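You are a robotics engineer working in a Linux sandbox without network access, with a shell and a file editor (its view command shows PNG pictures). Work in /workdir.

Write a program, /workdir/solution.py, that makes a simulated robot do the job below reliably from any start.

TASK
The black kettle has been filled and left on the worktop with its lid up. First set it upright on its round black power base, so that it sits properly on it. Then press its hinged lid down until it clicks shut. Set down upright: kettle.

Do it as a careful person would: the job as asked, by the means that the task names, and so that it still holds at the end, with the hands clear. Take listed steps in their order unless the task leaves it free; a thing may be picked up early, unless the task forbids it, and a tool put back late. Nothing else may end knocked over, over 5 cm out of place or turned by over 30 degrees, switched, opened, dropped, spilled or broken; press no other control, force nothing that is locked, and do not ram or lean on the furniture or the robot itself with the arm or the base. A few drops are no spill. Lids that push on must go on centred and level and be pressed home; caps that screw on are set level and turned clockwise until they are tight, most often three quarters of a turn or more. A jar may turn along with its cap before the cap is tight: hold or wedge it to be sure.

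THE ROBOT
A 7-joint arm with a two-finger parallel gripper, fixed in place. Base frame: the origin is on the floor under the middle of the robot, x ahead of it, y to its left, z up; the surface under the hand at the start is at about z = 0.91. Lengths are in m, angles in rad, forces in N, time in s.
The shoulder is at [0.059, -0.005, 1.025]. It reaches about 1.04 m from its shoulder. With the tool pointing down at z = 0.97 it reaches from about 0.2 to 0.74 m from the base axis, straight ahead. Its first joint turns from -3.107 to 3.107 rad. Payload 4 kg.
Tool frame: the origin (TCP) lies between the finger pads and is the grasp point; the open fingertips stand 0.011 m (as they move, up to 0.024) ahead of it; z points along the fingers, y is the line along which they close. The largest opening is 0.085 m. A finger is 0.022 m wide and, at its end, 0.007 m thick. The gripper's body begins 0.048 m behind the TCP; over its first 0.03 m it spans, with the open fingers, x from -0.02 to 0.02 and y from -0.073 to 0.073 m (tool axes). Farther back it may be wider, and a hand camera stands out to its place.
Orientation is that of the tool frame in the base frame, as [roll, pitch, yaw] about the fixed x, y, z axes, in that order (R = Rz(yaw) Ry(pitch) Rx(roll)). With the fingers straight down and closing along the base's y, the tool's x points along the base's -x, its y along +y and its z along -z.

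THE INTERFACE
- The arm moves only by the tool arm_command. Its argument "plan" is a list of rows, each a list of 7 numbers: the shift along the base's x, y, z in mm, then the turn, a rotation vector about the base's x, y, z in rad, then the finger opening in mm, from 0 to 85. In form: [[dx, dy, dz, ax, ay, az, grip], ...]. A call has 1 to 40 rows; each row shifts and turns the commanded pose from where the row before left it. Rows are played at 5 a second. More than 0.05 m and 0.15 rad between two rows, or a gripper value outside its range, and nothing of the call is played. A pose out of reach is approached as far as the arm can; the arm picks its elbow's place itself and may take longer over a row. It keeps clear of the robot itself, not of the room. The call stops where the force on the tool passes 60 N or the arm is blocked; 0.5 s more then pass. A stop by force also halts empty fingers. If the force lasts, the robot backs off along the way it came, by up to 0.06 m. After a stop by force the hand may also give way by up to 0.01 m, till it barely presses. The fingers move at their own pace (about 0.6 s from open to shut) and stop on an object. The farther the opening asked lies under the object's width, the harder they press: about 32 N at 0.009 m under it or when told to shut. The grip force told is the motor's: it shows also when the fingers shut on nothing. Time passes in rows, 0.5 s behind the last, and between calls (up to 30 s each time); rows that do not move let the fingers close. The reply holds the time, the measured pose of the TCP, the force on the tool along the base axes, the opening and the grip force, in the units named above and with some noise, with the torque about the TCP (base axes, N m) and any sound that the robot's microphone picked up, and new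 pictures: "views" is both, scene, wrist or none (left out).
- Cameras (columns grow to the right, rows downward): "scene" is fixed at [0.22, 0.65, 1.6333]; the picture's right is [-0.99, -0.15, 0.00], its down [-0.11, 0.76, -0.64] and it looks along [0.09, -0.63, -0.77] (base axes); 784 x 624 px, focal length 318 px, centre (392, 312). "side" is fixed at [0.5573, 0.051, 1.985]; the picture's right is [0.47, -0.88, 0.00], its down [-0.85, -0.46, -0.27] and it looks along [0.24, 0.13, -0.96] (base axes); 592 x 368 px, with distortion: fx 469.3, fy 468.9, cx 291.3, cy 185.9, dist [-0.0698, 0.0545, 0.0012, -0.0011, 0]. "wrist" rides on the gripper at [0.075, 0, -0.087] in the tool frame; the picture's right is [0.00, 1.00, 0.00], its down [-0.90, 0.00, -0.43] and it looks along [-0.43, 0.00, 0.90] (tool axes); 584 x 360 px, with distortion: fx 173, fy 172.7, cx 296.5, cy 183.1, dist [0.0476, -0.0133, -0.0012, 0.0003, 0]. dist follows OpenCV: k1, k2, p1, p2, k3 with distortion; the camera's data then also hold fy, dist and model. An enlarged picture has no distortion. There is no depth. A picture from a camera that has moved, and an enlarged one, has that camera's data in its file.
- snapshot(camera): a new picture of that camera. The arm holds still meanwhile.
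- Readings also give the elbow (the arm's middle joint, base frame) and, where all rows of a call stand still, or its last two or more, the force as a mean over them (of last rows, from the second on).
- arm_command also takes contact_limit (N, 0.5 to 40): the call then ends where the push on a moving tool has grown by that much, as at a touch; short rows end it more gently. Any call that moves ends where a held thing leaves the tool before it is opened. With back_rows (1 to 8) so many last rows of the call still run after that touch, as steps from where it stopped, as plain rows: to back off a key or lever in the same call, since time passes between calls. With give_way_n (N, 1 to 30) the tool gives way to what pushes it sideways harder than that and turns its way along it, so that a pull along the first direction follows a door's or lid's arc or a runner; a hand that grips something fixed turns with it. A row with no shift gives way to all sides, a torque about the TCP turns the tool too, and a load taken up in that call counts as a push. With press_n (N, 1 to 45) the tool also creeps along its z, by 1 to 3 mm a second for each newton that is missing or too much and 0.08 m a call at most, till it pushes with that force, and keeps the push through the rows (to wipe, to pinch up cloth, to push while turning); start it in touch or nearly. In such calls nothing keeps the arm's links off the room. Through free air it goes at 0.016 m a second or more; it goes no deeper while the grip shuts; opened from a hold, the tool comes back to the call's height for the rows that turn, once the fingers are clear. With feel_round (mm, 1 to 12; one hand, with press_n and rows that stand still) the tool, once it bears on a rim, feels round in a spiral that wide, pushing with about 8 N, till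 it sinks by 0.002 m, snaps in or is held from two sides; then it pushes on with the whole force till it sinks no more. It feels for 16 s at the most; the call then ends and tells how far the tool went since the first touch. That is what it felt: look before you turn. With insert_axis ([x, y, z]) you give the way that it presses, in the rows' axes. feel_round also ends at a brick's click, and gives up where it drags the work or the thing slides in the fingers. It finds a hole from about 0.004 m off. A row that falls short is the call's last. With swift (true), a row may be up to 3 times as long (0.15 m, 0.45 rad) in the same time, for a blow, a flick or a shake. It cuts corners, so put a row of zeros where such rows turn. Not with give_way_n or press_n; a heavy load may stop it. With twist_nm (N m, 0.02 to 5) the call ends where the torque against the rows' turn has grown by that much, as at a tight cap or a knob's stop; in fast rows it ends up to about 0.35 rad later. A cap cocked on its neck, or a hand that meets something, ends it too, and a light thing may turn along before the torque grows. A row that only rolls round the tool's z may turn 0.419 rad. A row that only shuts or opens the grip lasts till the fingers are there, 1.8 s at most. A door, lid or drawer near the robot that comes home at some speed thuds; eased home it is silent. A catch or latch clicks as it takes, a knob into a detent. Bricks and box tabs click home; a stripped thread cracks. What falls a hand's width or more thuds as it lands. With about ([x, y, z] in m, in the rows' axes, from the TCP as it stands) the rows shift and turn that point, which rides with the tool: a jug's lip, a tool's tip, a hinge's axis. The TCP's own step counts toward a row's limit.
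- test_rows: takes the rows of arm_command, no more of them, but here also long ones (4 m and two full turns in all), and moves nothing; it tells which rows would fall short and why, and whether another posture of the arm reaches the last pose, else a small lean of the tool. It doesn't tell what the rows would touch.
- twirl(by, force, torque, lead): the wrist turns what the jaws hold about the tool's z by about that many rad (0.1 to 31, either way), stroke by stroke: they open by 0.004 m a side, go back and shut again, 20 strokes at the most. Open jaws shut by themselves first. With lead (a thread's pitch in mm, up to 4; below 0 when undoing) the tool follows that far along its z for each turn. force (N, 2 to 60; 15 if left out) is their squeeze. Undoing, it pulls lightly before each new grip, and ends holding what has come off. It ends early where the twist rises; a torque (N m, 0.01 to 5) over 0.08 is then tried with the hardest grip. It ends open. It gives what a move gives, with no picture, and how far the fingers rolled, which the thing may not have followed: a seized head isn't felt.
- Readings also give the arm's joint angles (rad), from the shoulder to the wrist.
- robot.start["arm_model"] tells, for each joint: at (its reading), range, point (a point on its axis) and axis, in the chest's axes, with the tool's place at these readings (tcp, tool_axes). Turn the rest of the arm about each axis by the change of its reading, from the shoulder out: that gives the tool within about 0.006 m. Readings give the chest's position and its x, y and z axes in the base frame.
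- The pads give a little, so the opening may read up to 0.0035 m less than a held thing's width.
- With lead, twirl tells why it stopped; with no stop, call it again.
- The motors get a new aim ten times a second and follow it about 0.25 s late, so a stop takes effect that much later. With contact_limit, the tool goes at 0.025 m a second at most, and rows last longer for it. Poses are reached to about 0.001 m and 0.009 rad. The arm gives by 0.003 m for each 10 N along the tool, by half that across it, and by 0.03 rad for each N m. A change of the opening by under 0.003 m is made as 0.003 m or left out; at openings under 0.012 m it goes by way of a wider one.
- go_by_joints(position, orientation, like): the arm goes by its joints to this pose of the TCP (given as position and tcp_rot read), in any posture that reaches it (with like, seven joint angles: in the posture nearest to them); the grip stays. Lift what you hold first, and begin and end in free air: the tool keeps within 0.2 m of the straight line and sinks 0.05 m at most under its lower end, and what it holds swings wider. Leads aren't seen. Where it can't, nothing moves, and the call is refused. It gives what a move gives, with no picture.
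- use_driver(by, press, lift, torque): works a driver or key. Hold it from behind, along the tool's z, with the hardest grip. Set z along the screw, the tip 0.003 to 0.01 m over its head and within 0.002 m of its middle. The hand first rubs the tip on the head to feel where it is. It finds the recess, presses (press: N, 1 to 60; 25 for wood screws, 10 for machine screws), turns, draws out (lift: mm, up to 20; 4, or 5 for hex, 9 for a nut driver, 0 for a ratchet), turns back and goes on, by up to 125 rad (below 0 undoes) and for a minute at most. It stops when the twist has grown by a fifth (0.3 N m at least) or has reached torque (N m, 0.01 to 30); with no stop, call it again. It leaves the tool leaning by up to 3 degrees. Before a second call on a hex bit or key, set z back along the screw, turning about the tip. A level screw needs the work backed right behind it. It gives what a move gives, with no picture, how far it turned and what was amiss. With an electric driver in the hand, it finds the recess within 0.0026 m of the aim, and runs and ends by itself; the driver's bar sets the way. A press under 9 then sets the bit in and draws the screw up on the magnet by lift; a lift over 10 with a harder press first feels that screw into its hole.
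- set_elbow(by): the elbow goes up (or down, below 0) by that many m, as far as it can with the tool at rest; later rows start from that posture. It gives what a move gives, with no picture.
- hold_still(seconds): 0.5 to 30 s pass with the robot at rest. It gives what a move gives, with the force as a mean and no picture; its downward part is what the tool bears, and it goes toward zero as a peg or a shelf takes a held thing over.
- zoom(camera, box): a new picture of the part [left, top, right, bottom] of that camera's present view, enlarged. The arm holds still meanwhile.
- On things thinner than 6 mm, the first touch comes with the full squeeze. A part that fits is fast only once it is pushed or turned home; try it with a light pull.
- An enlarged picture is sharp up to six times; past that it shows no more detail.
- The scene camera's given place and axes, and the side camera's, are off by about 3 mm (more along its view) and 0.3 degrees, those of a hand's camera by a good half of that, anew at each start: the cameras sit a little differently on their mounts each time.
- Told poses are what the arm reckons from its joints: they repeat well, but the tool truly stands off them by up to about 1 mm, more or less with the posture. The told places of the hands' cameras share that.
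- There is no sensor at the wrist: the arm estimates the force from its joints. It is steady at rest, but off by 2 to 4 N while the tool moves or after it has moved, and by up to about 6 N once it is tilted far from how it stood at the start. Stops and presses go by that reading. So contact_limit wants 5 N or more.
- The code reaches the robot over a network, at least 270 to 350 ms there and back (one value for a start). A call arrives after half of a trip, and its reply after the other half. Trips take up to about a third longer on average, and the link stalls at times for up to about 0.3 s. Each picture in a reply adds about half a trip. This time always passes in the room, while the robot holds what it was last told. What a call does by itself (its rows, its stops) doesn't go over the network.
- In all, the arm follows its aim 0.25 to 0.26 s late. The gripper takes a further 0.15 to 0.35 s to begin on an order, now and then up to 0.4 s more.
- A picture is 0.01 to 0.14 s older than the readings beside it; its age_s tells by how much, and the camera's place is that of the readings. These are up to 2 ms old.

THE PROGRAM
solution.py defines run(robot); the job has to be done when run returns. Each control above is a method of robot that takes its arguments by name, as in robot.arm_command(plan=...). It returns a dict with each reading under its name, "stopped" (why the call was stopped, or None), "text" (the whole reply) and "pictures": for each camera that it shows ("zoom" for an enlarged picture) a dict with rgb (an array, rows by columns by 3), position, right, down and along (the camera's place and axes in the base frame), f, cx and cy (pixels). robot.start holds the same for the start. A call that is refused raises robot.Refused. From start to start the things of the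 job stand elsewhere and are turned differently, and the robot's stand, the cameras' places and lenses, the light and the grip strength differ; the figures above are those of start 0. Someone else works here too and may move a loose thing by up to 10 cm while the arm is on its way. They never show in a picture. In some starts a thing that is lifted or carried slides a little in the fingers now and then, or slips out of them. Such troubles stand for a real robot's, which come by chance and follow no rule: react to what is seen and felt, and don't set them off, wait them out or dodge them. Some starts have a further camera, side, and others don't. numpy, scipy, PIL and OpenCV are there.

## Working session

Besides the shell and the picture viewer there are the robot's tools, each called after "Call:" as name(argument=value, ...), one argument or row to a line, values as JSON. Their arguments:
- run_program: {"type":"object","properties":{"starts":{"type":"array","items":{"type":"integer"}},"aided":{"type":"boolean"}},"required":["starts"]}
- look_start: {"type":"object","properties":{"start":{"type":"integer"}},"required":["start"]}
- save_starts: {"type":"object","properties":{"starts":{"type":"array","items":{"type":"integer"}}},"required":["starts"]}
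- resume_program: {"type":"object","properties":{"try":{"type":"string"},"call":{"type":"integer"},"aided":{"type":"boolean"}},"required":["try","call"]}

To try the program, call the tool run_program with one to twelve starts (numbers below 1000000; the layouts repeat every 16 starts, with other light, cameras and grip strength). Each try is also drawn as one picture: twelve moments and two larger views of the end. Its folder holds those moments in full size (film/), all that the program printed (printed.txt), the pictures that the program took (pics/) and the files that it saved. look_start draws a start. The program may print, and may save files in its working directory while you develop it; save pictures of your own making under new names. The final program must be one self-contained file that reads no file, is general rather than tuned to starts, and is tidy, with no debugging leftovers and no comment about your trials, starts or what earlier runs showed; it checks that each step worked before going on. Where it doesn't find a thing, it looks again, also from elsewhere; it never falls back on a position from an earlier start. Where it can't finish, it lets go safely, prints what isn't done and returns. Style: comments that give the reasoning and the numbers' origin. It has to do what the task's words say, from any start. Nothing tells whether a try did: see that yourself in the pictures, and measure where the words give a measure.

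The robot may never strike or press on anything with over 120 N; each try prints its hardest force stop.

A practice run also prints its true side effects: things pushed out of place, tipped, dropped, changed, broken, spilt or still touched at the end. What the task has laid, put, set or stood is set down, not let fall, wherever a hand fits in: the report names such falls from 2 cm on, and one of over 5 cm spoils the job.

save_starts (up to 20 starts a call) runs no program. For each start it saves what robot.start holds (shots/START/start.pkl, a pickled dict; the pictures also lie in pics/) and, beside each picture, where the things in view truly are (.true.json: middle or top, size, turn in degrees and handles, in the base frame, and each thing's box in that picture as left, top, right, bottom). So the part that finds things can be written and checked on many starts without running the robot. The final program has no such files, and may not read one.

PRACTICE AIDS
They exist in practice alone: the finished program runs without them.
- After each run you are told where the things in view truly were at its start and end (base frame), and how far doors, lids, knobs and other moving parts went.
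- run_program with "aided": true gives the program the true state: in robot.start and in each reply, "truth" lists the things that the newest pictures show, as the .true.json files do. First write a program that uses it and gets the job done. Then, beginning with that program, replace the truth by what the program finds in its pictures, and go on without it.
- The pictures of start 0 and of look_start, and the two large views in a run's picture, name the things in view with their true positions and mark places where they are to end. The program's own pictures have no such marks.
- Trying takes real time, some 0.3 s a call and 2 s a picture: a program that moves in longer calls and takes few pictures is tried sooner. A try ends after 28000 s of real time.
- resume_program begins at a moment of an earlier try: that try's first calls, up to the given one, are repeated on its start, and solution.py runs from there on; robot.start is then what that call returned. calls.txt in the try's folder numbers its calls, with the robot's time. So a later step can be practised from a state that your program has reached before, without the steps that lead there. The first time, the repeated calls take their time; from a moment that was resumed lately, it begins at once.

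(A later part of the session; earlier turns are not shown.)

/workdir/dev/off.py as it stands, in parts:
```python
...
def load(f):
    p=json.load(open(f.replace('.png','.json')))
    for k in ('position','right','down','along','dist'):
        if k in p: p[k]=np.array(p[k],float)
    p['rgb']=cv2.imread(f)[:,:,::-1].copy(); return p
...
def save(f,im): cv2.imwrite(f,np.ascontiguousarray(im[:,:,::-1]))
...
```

View /workdir/m.png

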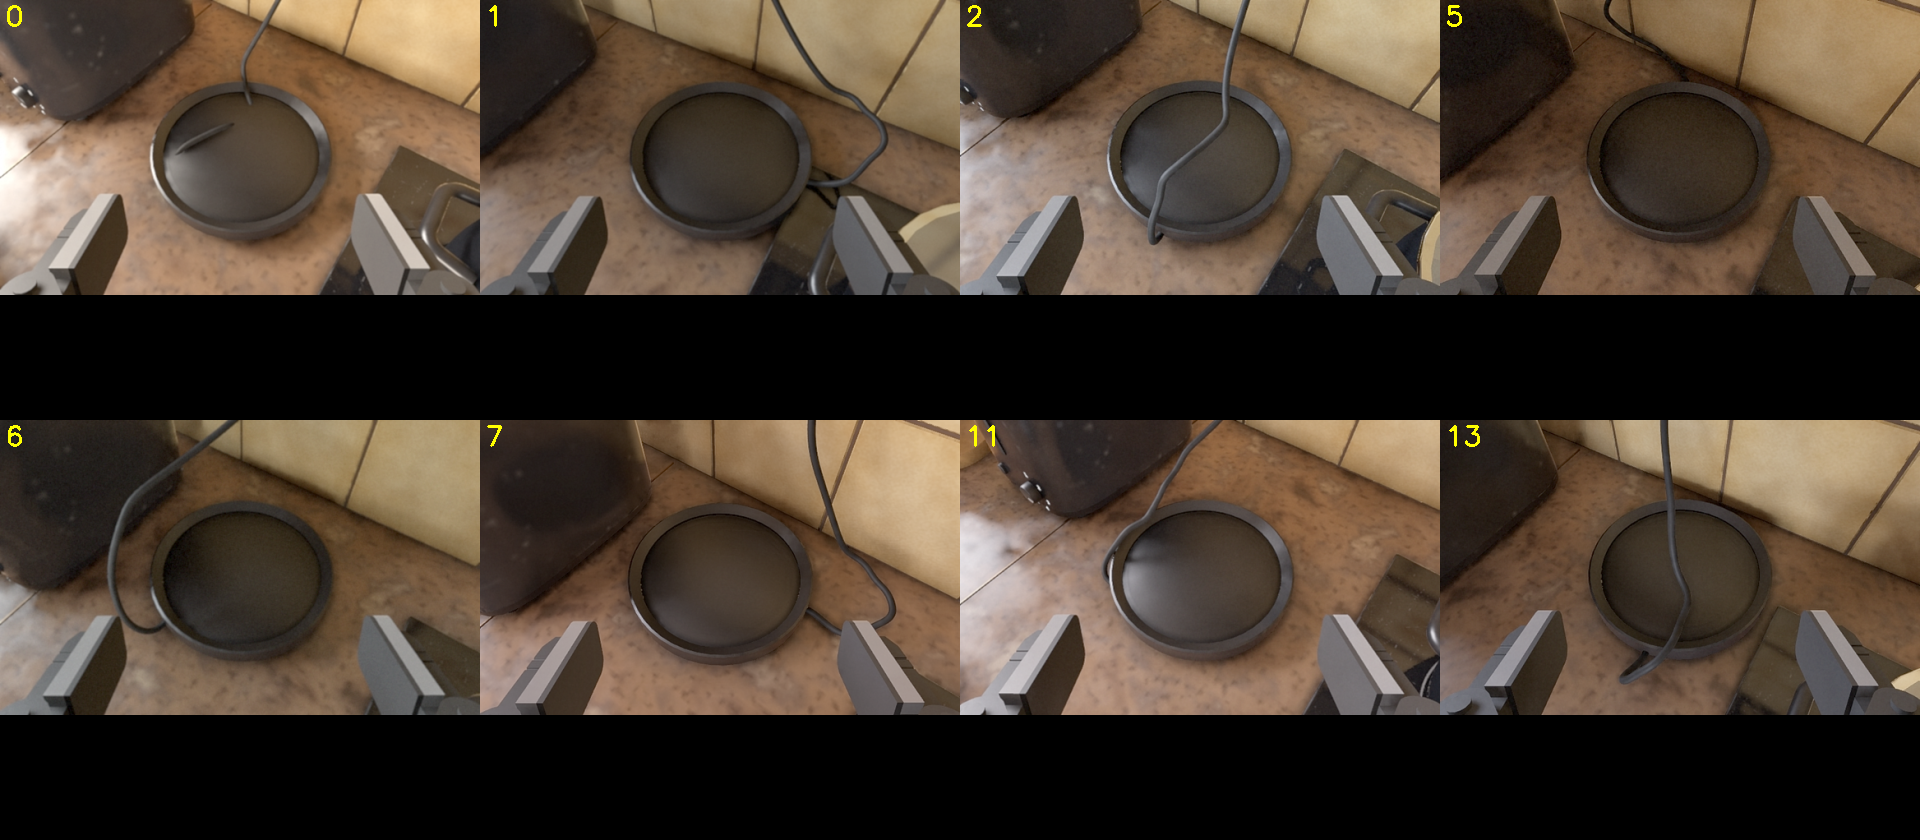

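Call:
run_program(
  starts=[3,4,8,9,10,12,14,15],
  aided=true,
)

```text
start 3: the program ran to its end; ended at 21 s after 15 calls; force stops 0; side effects: none; picture: runs/014_start3/film.png
truly, at the start (base frame, m): kettle middle [0.744, 0.271, 1.008], turned 166.0 degrees; kettle base top [0.805, -0.08, 0.927], turned -67.0 degrees; kettle lid middle [0.723, 0.276, 1.166], turned to 81.9 degrees (shut 0.0, open 82.0); pan lid middle [0.403, -0.233, 1.021], turned -135.0 degrees; pan lid middle [0.608, -0.29, 1.031], turned -135.0 degrees; saucepan middle [0.387, -0.287, 0.967], turned -107.0 degrees; hob power key middle [0.332, -0.028, 0.916], slid to -0.0 (shut 0.0, open 0.002); stew pan middle [0.608, -0.29, 0.964], turned -135.0 degrees; hob minus key middle [0.303, -0.056, 0.916], slid to -0.0 (shut 0.0, open 0.002); hob plus key middle [0.275, -0.084, 0.916], slid to -0.0 (shut 0.0, open 0.002); hob one zone key middle [0.233, -0.127, 0.916], slid to -0.0 (shut 0.0, open 0.002); hob two zone key middle [0.204, -0.155, 0.916], slid to -0.0 (shut 0.0, open 0.002); hob three zone key middle [0.176, -0.183, 0.916], slid to -0.0 (shut 0.0, open 0.002); kettle base middle [0.805, -0.08, 0.921], turned -67.0 degrees; dryer dial middle [0.336, -0.008, 0.762], turned to 0.0 degrees (shut 0.0, open 300.0); hob four zone key middle [0.148, -0.211, 0.916], slid to -0.0 (shut 0.0, open 0.002)
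truly, at the end (base frame, m): kettle middle [0.744, 0.271, 1.008], turned 166.0 degrees; kettle base top [0.805, -0.08, 0.927], turned -67.0 degrees; kettle lid middle [0.723, 0.276, 1.166], turned to 81.9 degrees (shut 0.0, open 82.0); kettle base middle [0.805, -0.08, 0.921], turned -67.0 degrees; pan lid middle [0.608, -0.29, 1.031], turned -135.0 degrees; stew pan middle [0.608, -0.29, 0.964], turned -135.0 degrees; kettle cord middle [0.948, -0.127, 1.004]; pan lid middle [0.403, -0.233, 1.021], turned -135.0 degrees; toaster browning dial middle [0.892, 0.119, 0.948], turned to 100.0 degrees (shut 0.0, open 250.0); kettle plug middle [0.945, -0.219, 1.2], turned -135.0 degrees; saucepan middle [0.387, -0.287, 0.967], turned -107.0 degrees; toaster lever middle [0.98, 0.073, 1.037], slid to -0.0 (shut 0.0, open 0.076); hob power key middle [0.332, -0.028, 0.916], slid to -0.0 (shut 0.0, open 0.002); toaster middle [1.002, 0.052, 1.005], turned -135.0 degrees; cooker isolator switch middle [1.012, -0.163, 1.195], turned to 16.0 degrees (shut 0.0, open 16.0); dryer water tank middle [0.636, 0.131, 0.762], slid to 0.0 (shut 0.0, open 0.26)
truly, parts that move: kettle lid turns from 0 (shut) to 82 (open) degrees: 81.9 at the start, 81.9 to 81.9 on the way, 81.9 at the end; hob power key slides from 0 (shut) to 2 (open) mm: -0 at the start, -0 to -0 on the way, -0 at the end; hob minus key slides from 0 (shut) to 2 (open) mm: -0 at the start, -0 to -0 on the way, -0 at the end; hob plus key slides from 0 (shut) to 2 (open) mm: -0 at the start, -0 to -0 on the way, -0 at the end; hob one zone key slides from 0 (shut) to 2 (open) mm: -0 at the start, -0 to -0 on the way, -0 at the end; hob two zone key slides from 0 (shut) to 2 (open) mm: -0 at the start, -0 to -0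 on the way, -0 at the end; hob three zone key slides from 0 (shut) to 2 (open) mm: -0 at the start, -0 to -0 on the way, -0 at the end; dryer dial turns from 0 (shut) to 300 (open) degrees: 0 at the start, 0 to 0 on the way, 0 at the end
goj [ 0.14 -0.24 -0.    1.74  0.04  0.59 -0.04] 0.0 13.7 [0.138, -0.244, 0.0, 1.747, 0.03, 0.59, -0.037] [-0.0399, -0.0189, 1.433] None
{'name': 'kettle cord', 'centre': [0.948, -0.127, 1.004], 'corners': [[0.994, -0.101, 0.956], [0.898, -0.039, 0.915], [0.875, -0.051, 0.917], [0.938, -0.211, 1.163]], 'top_z': 1.17} [0.805, -0.08, 0.927]

start 4: the program ran to its end; ended at 20 s after 15 calls; force stops 0; side effects: none; picture: runs/014_start4/film.png
truly, at the start (base frame, m): kettle middle [0.661, 0.187, 1.008], turned 178.0 degrees; kettle base top [0.882, -0.136, 0.927], turned -22.0 degrees; kettle lid middle [0.639, 0.188, 1.166], turned to 81.9 degrees (shut 0.0, open 82.0); hob power key middle [0.367, -0.063, 0.916], slid to -0.0 (shut 0.0, open 0.002); hob minus key middle [0.339, -0.091, 0.916], slid to -0.0 (shut 0.0, open 0.002); kettle switch middle [0.641, 0.285, 0.932], turned to -0.0 degrees (shut 0.0, open 14.0); hob plus key middle [0.31, -0.12, 0.916], slid to -0.0 (shut 0.0, open 0.002); pan lid middle [0.438, -0.269, 1.021], turned -135.0 degrees; dryer dial middle [0.371, -0.043, 0.762], turned to 0.0 degrees (shut 0.0, open 300.0); saucepan middle [0.422, -0.322, 0.967], turned -107.0 degrees; dryer water tank middle [0.671, 0.095, 0.762], slid to 0.0 (shut 0.0, open 0.26); pan lid middle [0.643, -0.325, 1.031], turned -135.0 degrees
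truly, at the end (base frame, m): kettle middle [0.661, 0.187, 1.008], turned 178.0 degrees; kettle base top [0.882, -0.136, 0.927], turned -22.0 degrees; kettle lid middle [0.639, 0.188, 1.166], turned to 81.9 degrees (shut 0.0, open 82.0); kettle base middle [0.882, -0.136, 0.921], turned -22.0 degrees; pan lid middle [0.643, -0.325, 1.031], turned -135.0 degrees; kettle cord middle [0.974, -0.139, 1.013]; stew pan middle [0.643, -0.325, 0.964], turned -135.0 degrees; kettle plug middle [0.981, -0.254, 1.2], turned -135.0 degrees; toaster browning dial middle [0.927, 0.084, 0.948], turned to 100.0 degrees (shut 0.0, open 250.0); toaster lever middle [1.016, 0.038, 1.037], slid to -0.0 (shut 0.0, open 0.076); kettle socket switch middle [1.023, -0.222, 1.2], turned to 16.0 degrees (shut 0.0, open 16.0); cooker isolator switch middle [1.047, -0.198, 1.195], turned to 16.0 degrees (shut 0.0, open 16.0); pan lid middle [0.438, -0.269, 1.021], turned -135.0 degrees; toaster middle [1.037, 0.016, 1.005], turned -135.0 degrees; saucepan middle [0.422, -0.322, 0.967], turned -107.0 degrees; dryer water tank middle [0.671, 0.095, 0.762], slid to 0.0 (shut 0.0, open 0.26)
truly, parts that move: kettle lid turns from 0 (shut) to 82 (open) degrees: 81.9 at the start, 81.9 to 81.9 on the way, 81.9 at the end; hob power key slides from 0 (shut) to 2 (open) mm: -0 at the start, -0 to -0 on the way, -0 at the end; hob minus key slides from 0 (shut) to 2 (open) mm: -0 at the start, -0 to -0 on the way, -0 at the end; kettle switch turns from 0 (shut) to 14 (open) degrees: -0 at the start, -0 to -0 on the way, -0 at the end; hob plus key slides from 0 (shut) to 2 (open) mm: -0 at the start, -0 to -0 on the way, -0 at the end; dryer dial turns from 0 (shut) to 300 (open) degrees: 0 at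 the start, 0 to 0 on the way, 0 at the end; dryer water tank slides from 0 (shut) to 260 (open) mm: 0 at the start, 0 to 0 on the way, 0 at the end; kettle socket switch turns from 0 (shut) to 16 (open) degrees: 16 at the start, 16 to 16 on the way, 16 at the end
goj [ 0.03 -0.24 -0.    1.75  0.    0.59 -0.  ] 0.0 13.7 [0.016, -0.243, -0.016, 1.742, -0.003, 0.599, 0.002] [-0.041, -0.0069, 1.433] None
{'name': 'kettle cord', 'centre': [0.974, -0.139, 1.013], 'corners': [[0.973, -0.246, 1.163], [0.933, -0.044, 0.92], [0.909, -0.053, 0.915], [0.973, -0.246, 1.163]], 'top_z': 1.17} [0.882, -0.136, 0.927]

start 8: the program ran to its end; ended at 22 s after 15 calls; force stops 0; side effects: none; picture: runs/014_start8/film.png
truly, at the start (base frame, m): kettle middle [0.785, 0.226, 1.008], turned 105.0 degrees; kettle base top [0.856, -0.115, 0.927], turned -169.0 degrees; kettle lid middle [0.779, 0.246, 1.166], turned to 81.9 degrees (shut 0.0, open 82.0); hob power key middle [0.402, -0.098, 0.916], slid to -0.0 (shut 0.0, open 0.002); hob minus key middle [0.374, -0.127, 0.916], slid to -0.0 (shut 0.0, open 0.002); hob plus key middle [0.346, -0.155, 0.916], slid to -0.0 (shut 0.0, open 0.002); hob one zone key middle [0.303, -0.197, 0.916], slid to -0.0 (shut 0.0, open 0.002); pan lid middle [0.474, -0.304, 1.021], turned -135.0 degrees; dryer dial middle [0.407, -0.079, 0.762], turned to 0.0 degrees (shut 0.0, open 300.0); dryer water tank middle [0.707, 0.06, 0.762], slid to 0.0 (shut 0.0, open 0.26); hob two zone key middle [0.275, -0.226, 0.916], slid to -0.0 (shut 0.0, open 0.002); saucepan middle [0.457, -0.357, 0.967], turned -107.0 degrees
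truly, at the end (base frame, m): kettle middle [0.785, 0.226, 1.008], turned 105.0 degrees; kettle base top [0.856, -0.115, 0.927], turned -169.0 degrees; kettle lid middle [0.779, 0.246, 1.166], turned to 81.9 degrees (shut 0.0, open 82.0); kettle base middle [0.856, -0.115, 0.921], turned -169.0 degrees; pan lid middle [0.679, -0.361, 1.031], turned -135.0 degrees; stew pan middle [0.679, -0.361, 0.964], turned -135.0 degrees; kettle cord middle [0.945, -0.269, 0.996]; pan lid middle [0.474, -0.304, 1.021], turned -135.0 degrees; toaster browning dial middle [0.963, 0.048, 0.948], turned to 100.0 degrees (shut 0.0, open 250.0); hob power key middle [0.402, -0.098, 0.916], slid to -0.0 (shut 0.0, open 0.002); toaster lever middle [1.051, 0.003, 1.037], slid to -0.0 (shut 0.0, open 0.076); saucepan middle [0.457, -0.357, 0.967], turned -107.0 degrees; dryer water tank middle [0.707, 0.06, 0.762], slid to 0.0 (shut 0.0, open 0.26); kettle plug middle [1.016, -0.289, 1.2], turned -135.0 degrees; hob minus key middle [0.374, -0.127, 0.916], slid to -0.0 (shut 0.0, open 0.002); toaster cancel button middle [1.008, 0.088, 0.948], slid to -0.0 (shut 0.0, open 0.002)
truly, parts that move: kettle lid turns from 0 (shut) to 82 (open) degrees: 81.9 at the start, 81.9 to 81.9 on the way, 81.9 at the end; hob power key slides from 0 (shut) to 2 (open) mm: -0 at the start, -0 to -0 on the way, -0 at the end; hob minus key slides from 0 (shut) to 2 (open) mm: -0 at the start, -0 to -0 on the way, -0 at the end; hob plus key slides from 0 (shut) to 2 (open) mm: -0 at the start, -0 to -0 on the way, -0 at the end; hob one zone key slides from 0 (shut) to 2 (open) mm: -0 at the start, -0 to -0 on the way, -0 at the end; dryer dial turns from 0 (shut) to 300 (open) degrees: 0 at the start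, 0 to 0 on the way, 0 at the end; dryer water tank slides from 0 (shut) to 260 (open) mm: 0 at the start, 0 to 0 on the way, 0 at the end; hob two zone key slides from 0 (shut) to 2 (open) mm: -0 at the start, -0 to -0 on the way, -0 at the end
goj [ 0.06 -0.24 -0.    1.75  0.01  0.59 -0.01] 0.0 15.4 [0.052, -0.243, -0.005, 1.742, 0.014, 0.599, -0.014] [-0.0411, -0.0111, 1.433] None
{'name': 'kettle cord', 'centre': [0.945, -0.269, 0.996], 'corners': [[1.008, -0.282, 1.163], [1.008, -0.281, 1.17], [0.869, -0.188, 0.917], [0.879, -0.284, 0.922]], 'top_z': 1.17} [0.856, -0.115, 0.927]

start 9: the program ran to its end; ended at 20 s after 15 calls; force stops 0; side effects: none; picture: runs/014_start9/film.png
truly, at the start (base frame, m): kettle middle [0.615, 0.059, 1.008], turned -59.0 degrees; kettle base top [0.845, -0.165, 0.927], turned -50.0 degrees; kettle lid middle [0.627, 0.04, 1.166], turned to 81.9 degrees (shut 0.0, open 82.0); hob power key middle [0.332, -0.098, 0.916], slid to -0.0 (shut 0.0, open 0.002); hob minus key middle [0.303, -0.127, 0.916], slid to -0.0 (shut 0.0, open 0.002); kettle switch middle [0.545, -0.012, 0.932], turned to -0.0 degrees (shut 0.0, open 14.0); hob plus key middle [0.275, -0.155, 0.916], slid to -0.0 (shut 0.0, open 0.002); hob one zone key middle [0.233, -0.197, 0.916], slid to -0.0 (shut 0.0, open 0.002); pan lid middle [0.403, -0.304, 1.021], turned -135.0 degrees; hob two zone key middle [0.204, -0.226, 0.916], slid to -0.0 (shut 0.0, open 0.002); saucepan middle [0.387, -0.357, 0.967], turned -107.0 degrees; dryer dial middle [0.336, -0.079, 0.762], turned to 0.0 degrees (shut 0.0, open 300.0); hob three zone key middle [0.176, -0.254, 0.916], slid to -0.0 (shut 0.0, open 0.002); pan lid middle [0.608,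 -0.361, 1.031], turned -135.0 degrees
truly, at the end (base frame, m): kettle middle [0.615, 0.059, 1.008], turned -59.0 degrees; kettle base top [0.845, -0.165, 0.927], turned -50.0 degrees; kettle lid middle [0.627, 0.04, 1.166], turned to 81.9 degrees (shut 0.0, open 82.0); kettle base middle [0.845, -0.165, 0.921], turned -50.0 degrees; pan lid middle [0.608, -0.361, 1.031], turned -135.0 degrees; kettle switch middle [0.545, -0.012, 0.932], turned to -0.0 degrees (shut 0.0, open 14.0); stew pan middle [0.608, -0.361, 0.964], turned -135.0 degrees; kettle cord middle [0.962, -0.19, 1.009]; kettle plug middle [0.945, -0.289, 1.2], turned -135.0 degrees; toaster browning dial middle [0.892, 0.048, 0.948], turned to 100.0 degrees (shut 0.0, open 250.0); toaster lever middle [0.98, 0.003, 1.037], slid to -0.0 (shut 0.0, open 0.076); kettle socket switch middle [0.988, -0.258, 1.2], turned to 16.0 degrees (shut 0.0, open 16.0); toaster middle [1.002, -0.019, 1.005], turned -135.0 degrees; cooker isolator switch middle [1.012, -0.234, 1.195], turned to 16.0 degrees (shut 0.0, open 16.0); pan lid middle [0.403, -0.304, 1.021], turned -135.0 degrees; toaster cancel button middle [0.937, 0.088, 0.948], slid to -0.0 (shut 0.0, open 0.002)
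truly, parts that move: kettle lid turns from 0 (shut) to 82 (open) degrees: 81.9 at the start, 81.9 to 81.9 on the way, 81.9 at the end; hob power key slides from 0 (shut) to 2 (open) mm: -0 at the start, -0 to -0 on the way, -0 at the end; hob minus key slides from 0 (shut) to 2 (open) mm: -0 at the start, -0 to -0 on the way, -0 at the end; kettle switch turns from 0 (shut) to 14 (open) degrees: -0 at the start, -0 to -0 on the way, -0 at the end; hob plus key slides from 0 (shut) to 2 (open) mm: -0 at the start, -0 to -0 on the way, -0 at the end; hob one zone key slides from 0 (shut) to 2 (open) mm: -0 at the start, -0 to -0 on the way, -0 at the end; hob two zone key slides from 0 (shut) to 2 (open) mm: -0 at the start, -0 to -0 on the way, -0 at the end; dryer dial turns from 0 (shut) to 300 (open) degrees: 0 at the start, 0 to 0 on the way, 0 at the end
goj [-0.07 -0.24  0.    1.75 -0.03  0.59  0.04] 0.0 14.0 [-0.096, -0.243, -0.009, 1.744, -0.061, 0.595, 0.066] [-0.0407, 0.0041, 1.433] None
{'name': 'kettle cord', 'centre': [0.962, -0.19, 1.009], 'corners': [[0.938, -0.282, 1.163], [0.929, -0.101, 0.917], [0.904, -0.11, 0.916], [0.938, -0.282, 1.163]], 'top_z': 1.17} [0.845, -0.165, 0.927]

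start 10: the program ran to its end; ended at 24 s after 15 calls; force stops 0; side effects: none; picture: runs/014_start10/film.png
truly, at the start (base frame, m): kettle middle [0.668, 0.201, 1.008], turned -71.0 degrees; kettle base top [0.756, -0.107, 0.927], turned -52.0 degrees; kettle lid middle [0.675, 0.18, 1.166], turned to 81.9 degrees (shut 0.0, open 82.0); kettle switch middle [0.584, 0.147, 0.932], turned to -0.0 degrees (shut 0.0, open 14.0); hob power key middle [0.332, -0.098, 0.916], slid to -0.0 (shut 0.0, open 0.002); hob minus key middle [0.303, -0.127, 0.916], slid to -0.0 (shut 0.0, open 0.002); hob plus key middle [0.275, -0.155, 0.916], slid to -0.0 (shut 0.0, open 0.002); kettle base middle [0.756, -0.107, 0.921], turned -52.0 degrees; pan lid middle [0.403, -0.304, 1.021], turned -135.0 degrees; hob one zone key middle [0.233, -0.197, 0.916], slid to -0.0 (shut 0.0, open 0.002); toaster browning dial middle [0.892, 0.048, 0.948], turned to 100.0 degrees (shut 0.0, open 250.0)
truly, at the end (base frame, m): kettle middle [0.668, 0.201, 1.008], turned -71.0 degrees; kettle base top [0.756, -0.107, 0.927], turned -52.0 degrees; kettle lid middle [0.675, 0.18, 1.166], turned to 81.9 degrees (shut 0.0, open 82.0); kettle base middle [0.756, -0.107, 0.921], turned -52.0 degrees; kettle switch middle [0.584, 0.147, 0.932], turned to -0.0 degrees (shut 0.0, open 14.0); pan lid middle [0.608, -0.361, 1.031], turned -135.0 degrees; stew pan middle [0.608, -0.361, 0.964], turned -135.0 degrees; pan lid middle [0.403, -0.304, 1.021], turned -135.0 degrees; kettle cord middle [0.899, -0.166, 1.013]; hob power key middle [0.332, -0.098, 0.916], slid to -0.0 (shut 0.0, open 0.002); toaster browning dial middle [0.892, 0.048, 0.948], turned to 100.0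 degrees (shut 0.0, open 250.0); saucepan middle [0.387, -0.357, 0.967], turned -107.0 degrees; hob minus key middle [0.303, -0.127, 0.916], slid to -0.0 (shut 0.0, open 0.002); hob plus key middle [0.275, -0.155, 0.916], slid to -0.0 (shut 0.0, open 0.002); toaster lever middle [0.98, 0.003, 1.037], slid to -0.0 (shut 0.0, open 0.076); kettle plug middle [0.945, -0.289, 1.2], turned -135.0 degrees
truly, parts that move: kettle lid turns from 0 (shut) to 82 (open) degrees: 81.9 at the start, 81.9 to 81.9 on the way, 81.9 at the end; kettle switch turns from 0 (shut) to 14 (open) degrees: -0 at the start, -0 to -0 on the way, -0 at the end; hob power key slides from 0 (shut) to 2 (open) mm: -0 at the start, -0 to -0 on the way, -0 at the end; hob minus key slides from 0 (shut) to 2 (open) mm: -0 at the start, -0 to -0 on the way, -0 at the end; hob plus key slides from 0 (shut) to 2 (open) mm: -0 at the start, -0 to -0 on the way, -0 at the end; hob one zone key slides from 0 (shut) to 2 (open) mm: -0 at the start, -0 to -0 on the way, -0 at the end; toaster browning dial turns from 0 (shut) to 250 (open) degrees: 100 at the start, 100 to 100 on the way, 100 at the end; toaster lever slides from 0 (shut) to 76 (open) mm: -0 at the start, -0 to -0 on the way, -0 at the end
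goj [ 0.1  -0.24 -0.    1.75  0.03  0.59 -0.03] 0.0 15.6 [0.082, -0.243, -0.019, 1.745, 0.021, 0.59, -0.028] [-0.041, -0.0139, 1.4329] None
{'name': 'kettle cord', 'centre': [0.899, -0.166, 1.013], 'corners': [[0.938, -0.282, 1.163], [0.835, -0.045, 0.917], [0.815, -0.061, 0.917], [0.938, -0.282, 1.163]], 'top_z': 1.17} [0.756, -0.107, 0.927]

start 12: the program ran to its end; ended at 22 s after 15 calls; force stops 0; side effects: none; picture: runs/014_start12/film.png
truly, at the start (base frame, m): kettle middle [0.636, 0.203, 1.008], turned -51.0 degrees; kettle base top [0.769, -0.042, 0.927], turned -97.0 degrees; kettle lid middle [0.65, 0.187, 1.166], turned to 81.9 degrees (shut 0.0, open 82.0); kettle switch middle [0.576, 0.124, 0.932], turned to -0.0 degrees (shut 0.0, open 14.0); hob power key middle [0.332, -0.028, 0.916], slid to -0.0 (shut 0.0, open 0.002); hob minus key middle [0.303, -0.056, 0.916], slid to -0.0 (shut 0.0, open 0.002); hob plus key middle [0.275, -0.084, 0.916], slid to -0.0 (shut 0.0, open 0.002); pan lid middle [0.403, -0.233, 1.021], turned -135.0 degrees; kettle base middle [0.769, -0.042, 0.921], turned -97.0 degrees; dryer water tank middle [0.636, 0.131, 0.762], slid to 0.0 (shut 0.0, open 0.26); hob one zone key middle [0.233, -0.127, 0.916], slid to -0.0 (shut 0.0, open 0.002); saucepan middle [0.387, -0.287, 0.967], turned -107.0 degrees; dryer dial middle [0.336, -0.008, 0.762], turned to 0.0 degrees (shut 0.0, open 300.0); pan lid middle [0.608, -0.29, 1.031], turned -135.0 degrees; hob two zone key middle [0.204, -0.155, 0.916], slid to -0.0 (shut 0.0, open 0.002); stew pan middle [0.608, -0.29, 0.964], turned -135.0 degrees
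truly, at the end (base frame, m): kettle middle [0.636, 0.203, 1.008], turned -51.0 degrees; kettle base top [0.769, -0.042, 0.927], turned -97.0 degrees; kettle lid middle [0.65, 0.187, 1.166], turned to 81.9 degrees (shut 0.0, open 82.0); kettle switch middle [0.576, 0.124, 0.932], turned to -0.0 degrees (shut 0.0, open 14.0); kettle base middle [0.769, -0.042, 0.921], turned -97.0 degrees; pan lid middle [0.608, -0.29, 1.031], turned -135.0 degrees; stew pan middle [0.608, -0.29, 0.964], turned -135.0 degrees; pan lid middle [0.403, -0.233, 1.021], turned -135.0 degrees; hob power key middle [0.332, -0.028, 0.916], slid to -0.0 (shut 0.0, open 0.002); kettle cord middle [0.927, -0.138, 0.999]; toaster browning dial middle [0.892, 0.119, 0.948], turned to 100.0 degrees (shut 0.0, open 250.0); saucepan middle [0.387, -0.287, 0.967], turned -107.0 degrees; hob minus key middle [0.303, -0.056, 0.916], slid to -0.0 (shut 0.0, open 0.002); dryer water tank middle [0.636, 0.131, 0.762], slid to 0.0 (shut 0.0, open 0.26); toaster lever middle [0.98, 0.073, 1.037], slid to -0.0 (shut 0.0, open 0.076); kettle plug middle [0.945, -0.219, 1.2], turned -135.0 degrees
truly, parts that move: kettle lid turns from 0 (shut) to 82 (open) degrees: 81.9 at the start, 81.9 to 81.9 on the way, 81.9 at the end; kettle switch turns from 0 (shut) to 14 (open) degrees: -0 at the start, -0 to -0 on the way, -0 at the end; hob power key slides from 0 (shut) to 2 (open) mm: -0 at the start, -0 to -0 on the way, -0 at the end; hob minus key slides from 0 (shut) to 2 (open) mm: -0 at the start, -0 to -0 on the way, -0 at the end; hob plus key slides from 0 (shut) to 2 (open) mm: -0 at the start, -0 to -0 on the way, -0 at the end; dryer water tank slides from 0 (shut) to 260 (open) mm: 0 at the start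, 0 to 0 on the way, 0 at the end; hob one zone key slides from 0 (shut) to 2 (open) mm: -0 at the start, -0 to -0 on the way, -0 at the end; dryer dial turns from 0 (shut) to 300 (open) degrees: 0 at the start, 0 to 0 on the way, 0 at the end
goj [ 0.16 -0.24 -0.    1.75  0.05  0.59 -0.05] 0.0 14.9 [0.122, -0.241, -0.03, 1.742, 0.026, 0.597, -0.035] [-0.0388, -0.018, 1.4329] None
{'name': 'kettle cord', 'centre': [0.927, -0.138, 0.999], 'corners': [[0.964, -0.117, 0.948], [0.864, -0.048, 0.915], [0.844, -0.051, 0.917], [0.938, -0.211, 1.163]], 'top_z': 1.17} [0.769, -0.042, 0.927]

start 14: the program ran to its end; ended at 20 s after 15 calls; force stops 0; side effects: none; picture: runs/014_start14/film.png
truly, at the start (base frame, m): kettle middle [0.71, 0.178, 1.008], turned 108.0 degrees; kettle base top [0.823, -0.149, 0.927], turned 58.0 degrees; kettle lid middle [0.703, 0.199, 1.166], turned to 81.9 degrees (shut 0.0, open 82.0); hob power key middle [0.332, -0.098, 0.916], slid to -0.0 (shut 0.0, open 0.002); hob minus key middle [0.303, -0.127, 0.916], slid to -0.0 (shut 0.0, open 0.002); hob plus key middle [0.275, -0.155, 0.916], slid to -0.0 (shut 0.0, open 0.002); dryer water tank middle [0.636, 0.06, 0.762], slid to 0.0 (shut 0.0, open 0.26); pan lid middle [0.403, -0.304, 1.021], turned -135.0 degrees; kettle switch middle [0.794, 0.231, 0.932], turned to -0.0 degrees (shut 0.0, open 14.0); dryer dial middle [0.336, -0.079, 0.762], turned to 0.0 degrees (shut 0.0, open 300.0); hob one zone key middle [0.233, -0.197, 0.916], slid to -0.0 (shut 0.0, open 0.002); kettle cord middle [0.827, -0.192, 1.03]; saucepan middle [0.387, -0.357, 0.967], turned -107.0 degrees; toaster browning dial middle [0.892, 0.048, 0.948], turned to 100.0 degrees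 (shut 0.0, open 250.0); kettle base middle [0.823, -0.149, 0.921], turned 58.0 degrees; pan lid middle [0.608, -0.361, 1.031], turned -135.0 degrees
truly, at the end (base frame, m): kettle middle [0.71, 0.178, 1.008], turned 108.0 degrees; kettle base top [0.823, -0.149, 0.927], turned 58.0 degrees; kettle lid middle [0.703, 0.199, 1.166], turned to 81.9 degrees (shut 0.0, open 82.0); kettle cord middle [0.827, -0.192, 1.03]; kettle base middle [0.823, -0.149, 0.921], turned 58.0 degrees; pan lid middle [0.608, -0.361, 1.031], turned -135.0 degrees; stew pan middle [0.608, -0.361, 0.964], turned -135.0 degrees; toaster browning dial middle [0.892, 0.048, 0.948], turned to 100.0 degrees (shut 0.0, open 250.0); kettle plug middle [0.945, -0.289, 1.2], turned -135.0 degrees; toaster lever middle [0.98, 0.003, 1.037], slid to -0.0 (shut 0.0, open 0.076); pan lid middle [0.403, -0.304, 1.021], turned -135.0 degrees; kettle socket switch middle [0.988, -0.258, 1.2], turned to 16.0 degrees (shut 0.0, open 16.0); toaster middle [1.002, -0.019, 1.005], turned -135.0 degrees; toaster cancel button middle [0.937, 0.088, 0.948], slid to -0.0 (shut 0.0, open 0.002); cooker isolator switch middle [1.012, -0.234, 1.195], turned to 16.0 degrees (shut 0.0, open 16.0); saucepan middle [0.387, -0.357, 0.967], turned -107.0 degrees
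truly, parts that move: kettle lid turns from 0 (shut) to 82 (open) degrees: 81.9 at the start, 81.9 to 81.9 on the way, 81.9 at the end; hob power key slides from 0 (shut) to 2 (open) mm: -0 at the start, -0 to -0 on the way, -0 at the end; hob minus key slides from 0 (shut) to 2 (open) mm: -0 at the start, -0 to -0 on the way, -0 at the end; hob plus key slides from 0 (shut) to 2 (open) mm: -0 at the start, -0 to -0 on the way, -0 at the end; dryer water tank slides from 0 (shut) to 260 (open) mm: 0 at the start, 0 to 0 on the way, 0 at the end; kettle switch turns from 0 (shut) to 14 (open) degrees: -0 at the start, -0 to -0 on the way, -0 at the end; dryer dial turns from 0 (shut) to 300 (open) degrees: 0 at the start, 0 to 0 on the way, 0 at the end; hob one zone key slides from 0 (shut) to 2 (open) mm: -0 at the start, -0 to -0 on the way, -0 at the end
goj [-0.01 -0.24  0.    1.75 -0.01  0.59  0.01] 0.0 14.1 [-0.033, -0.244, -0.016, 1.749, -0.03, 0.59, 0.033] [-0.042, -0.0021, 1.4331] None
{'name': 'kettle cord', 'centre': [0.827, -0.192, 1.03], 'corners': [[0.938, -0.282, 1.163], [0.938, -0.281, 1.17], [0.734, -0.103, 0.923], [0.731, -0.104, 0.937]], 'top_z': 1.17} [0.823, -0.149, 0.927]

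start 15: the program ran to its end; ended at 21 s after 15 calls; force stops 0; side effects: none; picture: runs/014_start15/film.png
truly, at the start (base frame, m): kettle middle [0.704, 0.152, 1.008], turned 31.0 degrees; kettle base top [0.814, -0.121, 0.927], turned -173.0 degrees; kettle lid middle [0.723, 0.164, 1.166], turned to 81.9 degrees (shut 0.0, open 82.0); hob power key middle [0.332, -0.028, 0.916], slid to -0.0 (shut 0.0, open 0.002); hob minus key middle [0.303, -0.056, 0.916], slid to -0.0 (shut 0.0, open 0.002); hob plus key middle [0.275, -0.084, 0.916], slid to -0.0 (shut 0.0, open 0.002); pan lid middle [0.403, -0.233, 1.021], turned -135.0 degrees; hob one zone key middle [0.233, -0.127, 0.916], slid to -0.0 (shut 0.0, open 0.002); hob two zone key middle [0.204, -0.155, 0.916], slid to -0.0 (shut 0.0, open 0.002); saucepan middle [0.387, -0.287, 0.967], turned -107.0 degrees; hob three zone key middle [0.176, -0.183, 0.916], slid to -0.0 (shut 0.0, open 0.002); hob four zone key middle [0.148, -0.211, 0.916], slid to -0.0 (shut 0.0, open 0.002); pan lid middle [0.608, -0.29, 1.031], turned -135.0 degrees; stew pan middle [0.608, -0.29, 0.964], turned -135.0 degrees
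truly, at the end (base frame, m): kettle middle [0.704, 0.152, 1.008], turned 31.0 degrees; kettle base top [0.814, -0.121, 0.927], turned -173.0 degrees; kettle lid middle [0.723, 0.164, 1.166], turned to 81.9 degrees (shut 0.0, open 82.0); pan lid middle [0.608, -0.29, 1.031], turned -135.0 degrees; kettle base middle [0.814, -0.121, 0.921], turned -173.0 degrees; stew pan middle [0.608, -0.29, 0.964], turned -135.0 degrees; kettle switch middle [0.775, 0.082, 0.932], turned to -0.0 degrees (shut 0.0, open 14.0); kettle cord middle [0.889, -0.245, 0.998]; pan lid middle [0.403, -0.233, 1.021], turned -135.0 degrees; kettle plug middle [0.945, -0.219, 1.2], turned -135.0 degrees; saucepan middle [0.387, -0.287, 0.967], turned -107.0 degrees; toaster browning dial middle [0.892, 0.119, 0.948], turned to 100.0 degrees (shut 0.0, open 250.0); toaster lever middle [0.98, 0.073, 1.037], slid to -0.0 (shut 0.0, open 0.076); toaster middle [1.002, 0.052, 1.005], turned -135.0 degrees; hob power key middle [0.332, -0.028, 0.916], slid to -0.0 (shut 0.0, open 0.002); hob minus key middle [0.303, -0.056, 0.916], slid to -0.0 (shut 0.0, open 0.002)
truly, parts that move: kettle lid turns from 0 (shut) to 82 (open) degrees: 81.9 at the start, 81.9 to 81.9 on the way, 81.9 at the end; hob power key slides from 0 (shut) to 2 (open) mm: -0 at the start, -0 to -0 on the way, -0 at the end; hob minus key slides from 0 (shut) to 2 (open) mm: -0 at the start, -0 to -0 on the way, -0 at the end; hob plus key slides from 0 (shut) to 2 (open) mm: -0 at the start, -0 to -0 on the way, -0 at the end; hob one zone key slides from 0 (shut) to 2 (open) mm: -0 at the start, -0 to -0 on the way, -0 at the end; hob two zone key slides from 0 (shut) to 2 (open) mm: -0 at the start, -0 to -0 on the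 way, -0 at the end; hob three zone key slides from 0 (shut) to 2 (open) mm: -0 at the start, -0 to -0 on the way, -0 at the end; hob four zone key slides from 0 (shut) to 2 (open) mm: -0 at the start, -0 to -0 on the way, -0 at the end
goj [ 0.01 -0.24  0.    1.75 -0.    0.59  0.01] 0.0 14.5 [-0.005, -0.243, -0.012, 1.74, -0.003, 0.6, 0.0] [-0.041, -0.0052, 1.433] None
{'name': 'kettle cord', 'centre': [0.889, -0.245, 0.998], 'corners': [[0.892, -0.285, 0.931], [0.938, -0.211, 1.17], [0.823, -0.195, 0.917], [0.831, -0.289, 0.93]], 'top_z': 1.17} [0.814, -0.121, 0.927]
```

```bash
cd /workdir; cat > dev/v13.py <<'E'
import pickle,sys,numpy as np,cv2,glob
sys.path.insert(0,'dev'); from off import *
tag,cam=sys.argv[1],sys.argv[2]
S=[int(x) for x in sys.argv[3].split(',')]; nc=int(sys.argv[4]) if len(sys.argv)>4 else 4
ims=[]
for s in S:
    D=pickle.load(open(glob.glob(f'runs/01[34]_start{s}/data.pkl')[0],'rb'))
    for d in D:
        if d['tag']==tag and d['cam']==cam:
            im=gam(d['pic']['rgb'],0.7); print(s,im.shape,d['pic']['f'],d['truth']['kettle base']['yaw'])
            h,w=im.shape[:2]; sc=1800/nc/w; im=cv2.resize(im,None,fx=sc,fy=sc,interpolation=cv2.INTER_AREA); cv2.putText(im,str(s),(5,25),0,0.9,(255,255,0),2); ims.append(im)
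H=max(i.shape[0] for i in ims); W=max(i.shape[1] for i in ims)
ims=[np.pad(i,((0,H-i.shape[0]),(0,W-i.shape[1]),(0,0))) for i in ims]
while len(ims)%nc: ims.append(ims[0]*0)
save('m.png',np.vstack([np.hstack(ims[i:i+nc]) for i in range(0,len(ims),nc)]))
E
python3 dev/v13.py 'near b' wrist 3,4,8,9,10,12,14,15; cp m.png m1.png; python3 dev/v13.py 'survey' wrist 0,1,2,3,4,5,6,7,8,9,10,11 3 >/dev/null
```

```text
3 (359, 584, 3) 406.6 -67.0
4 (359, 584, 3) 406.6 -22.0
8 (359, 584, 3) 406.6 -169.0
9 (359, 584, 3) 406.6 -50.0
10 (359, 584, 3) 406.4 -52.0
12 (359, 584, 3) 406.4 -97.0
14 (359, 584, 3) 406.6 58.0
15 (359, 584, 3) 406.6 -173.0
```

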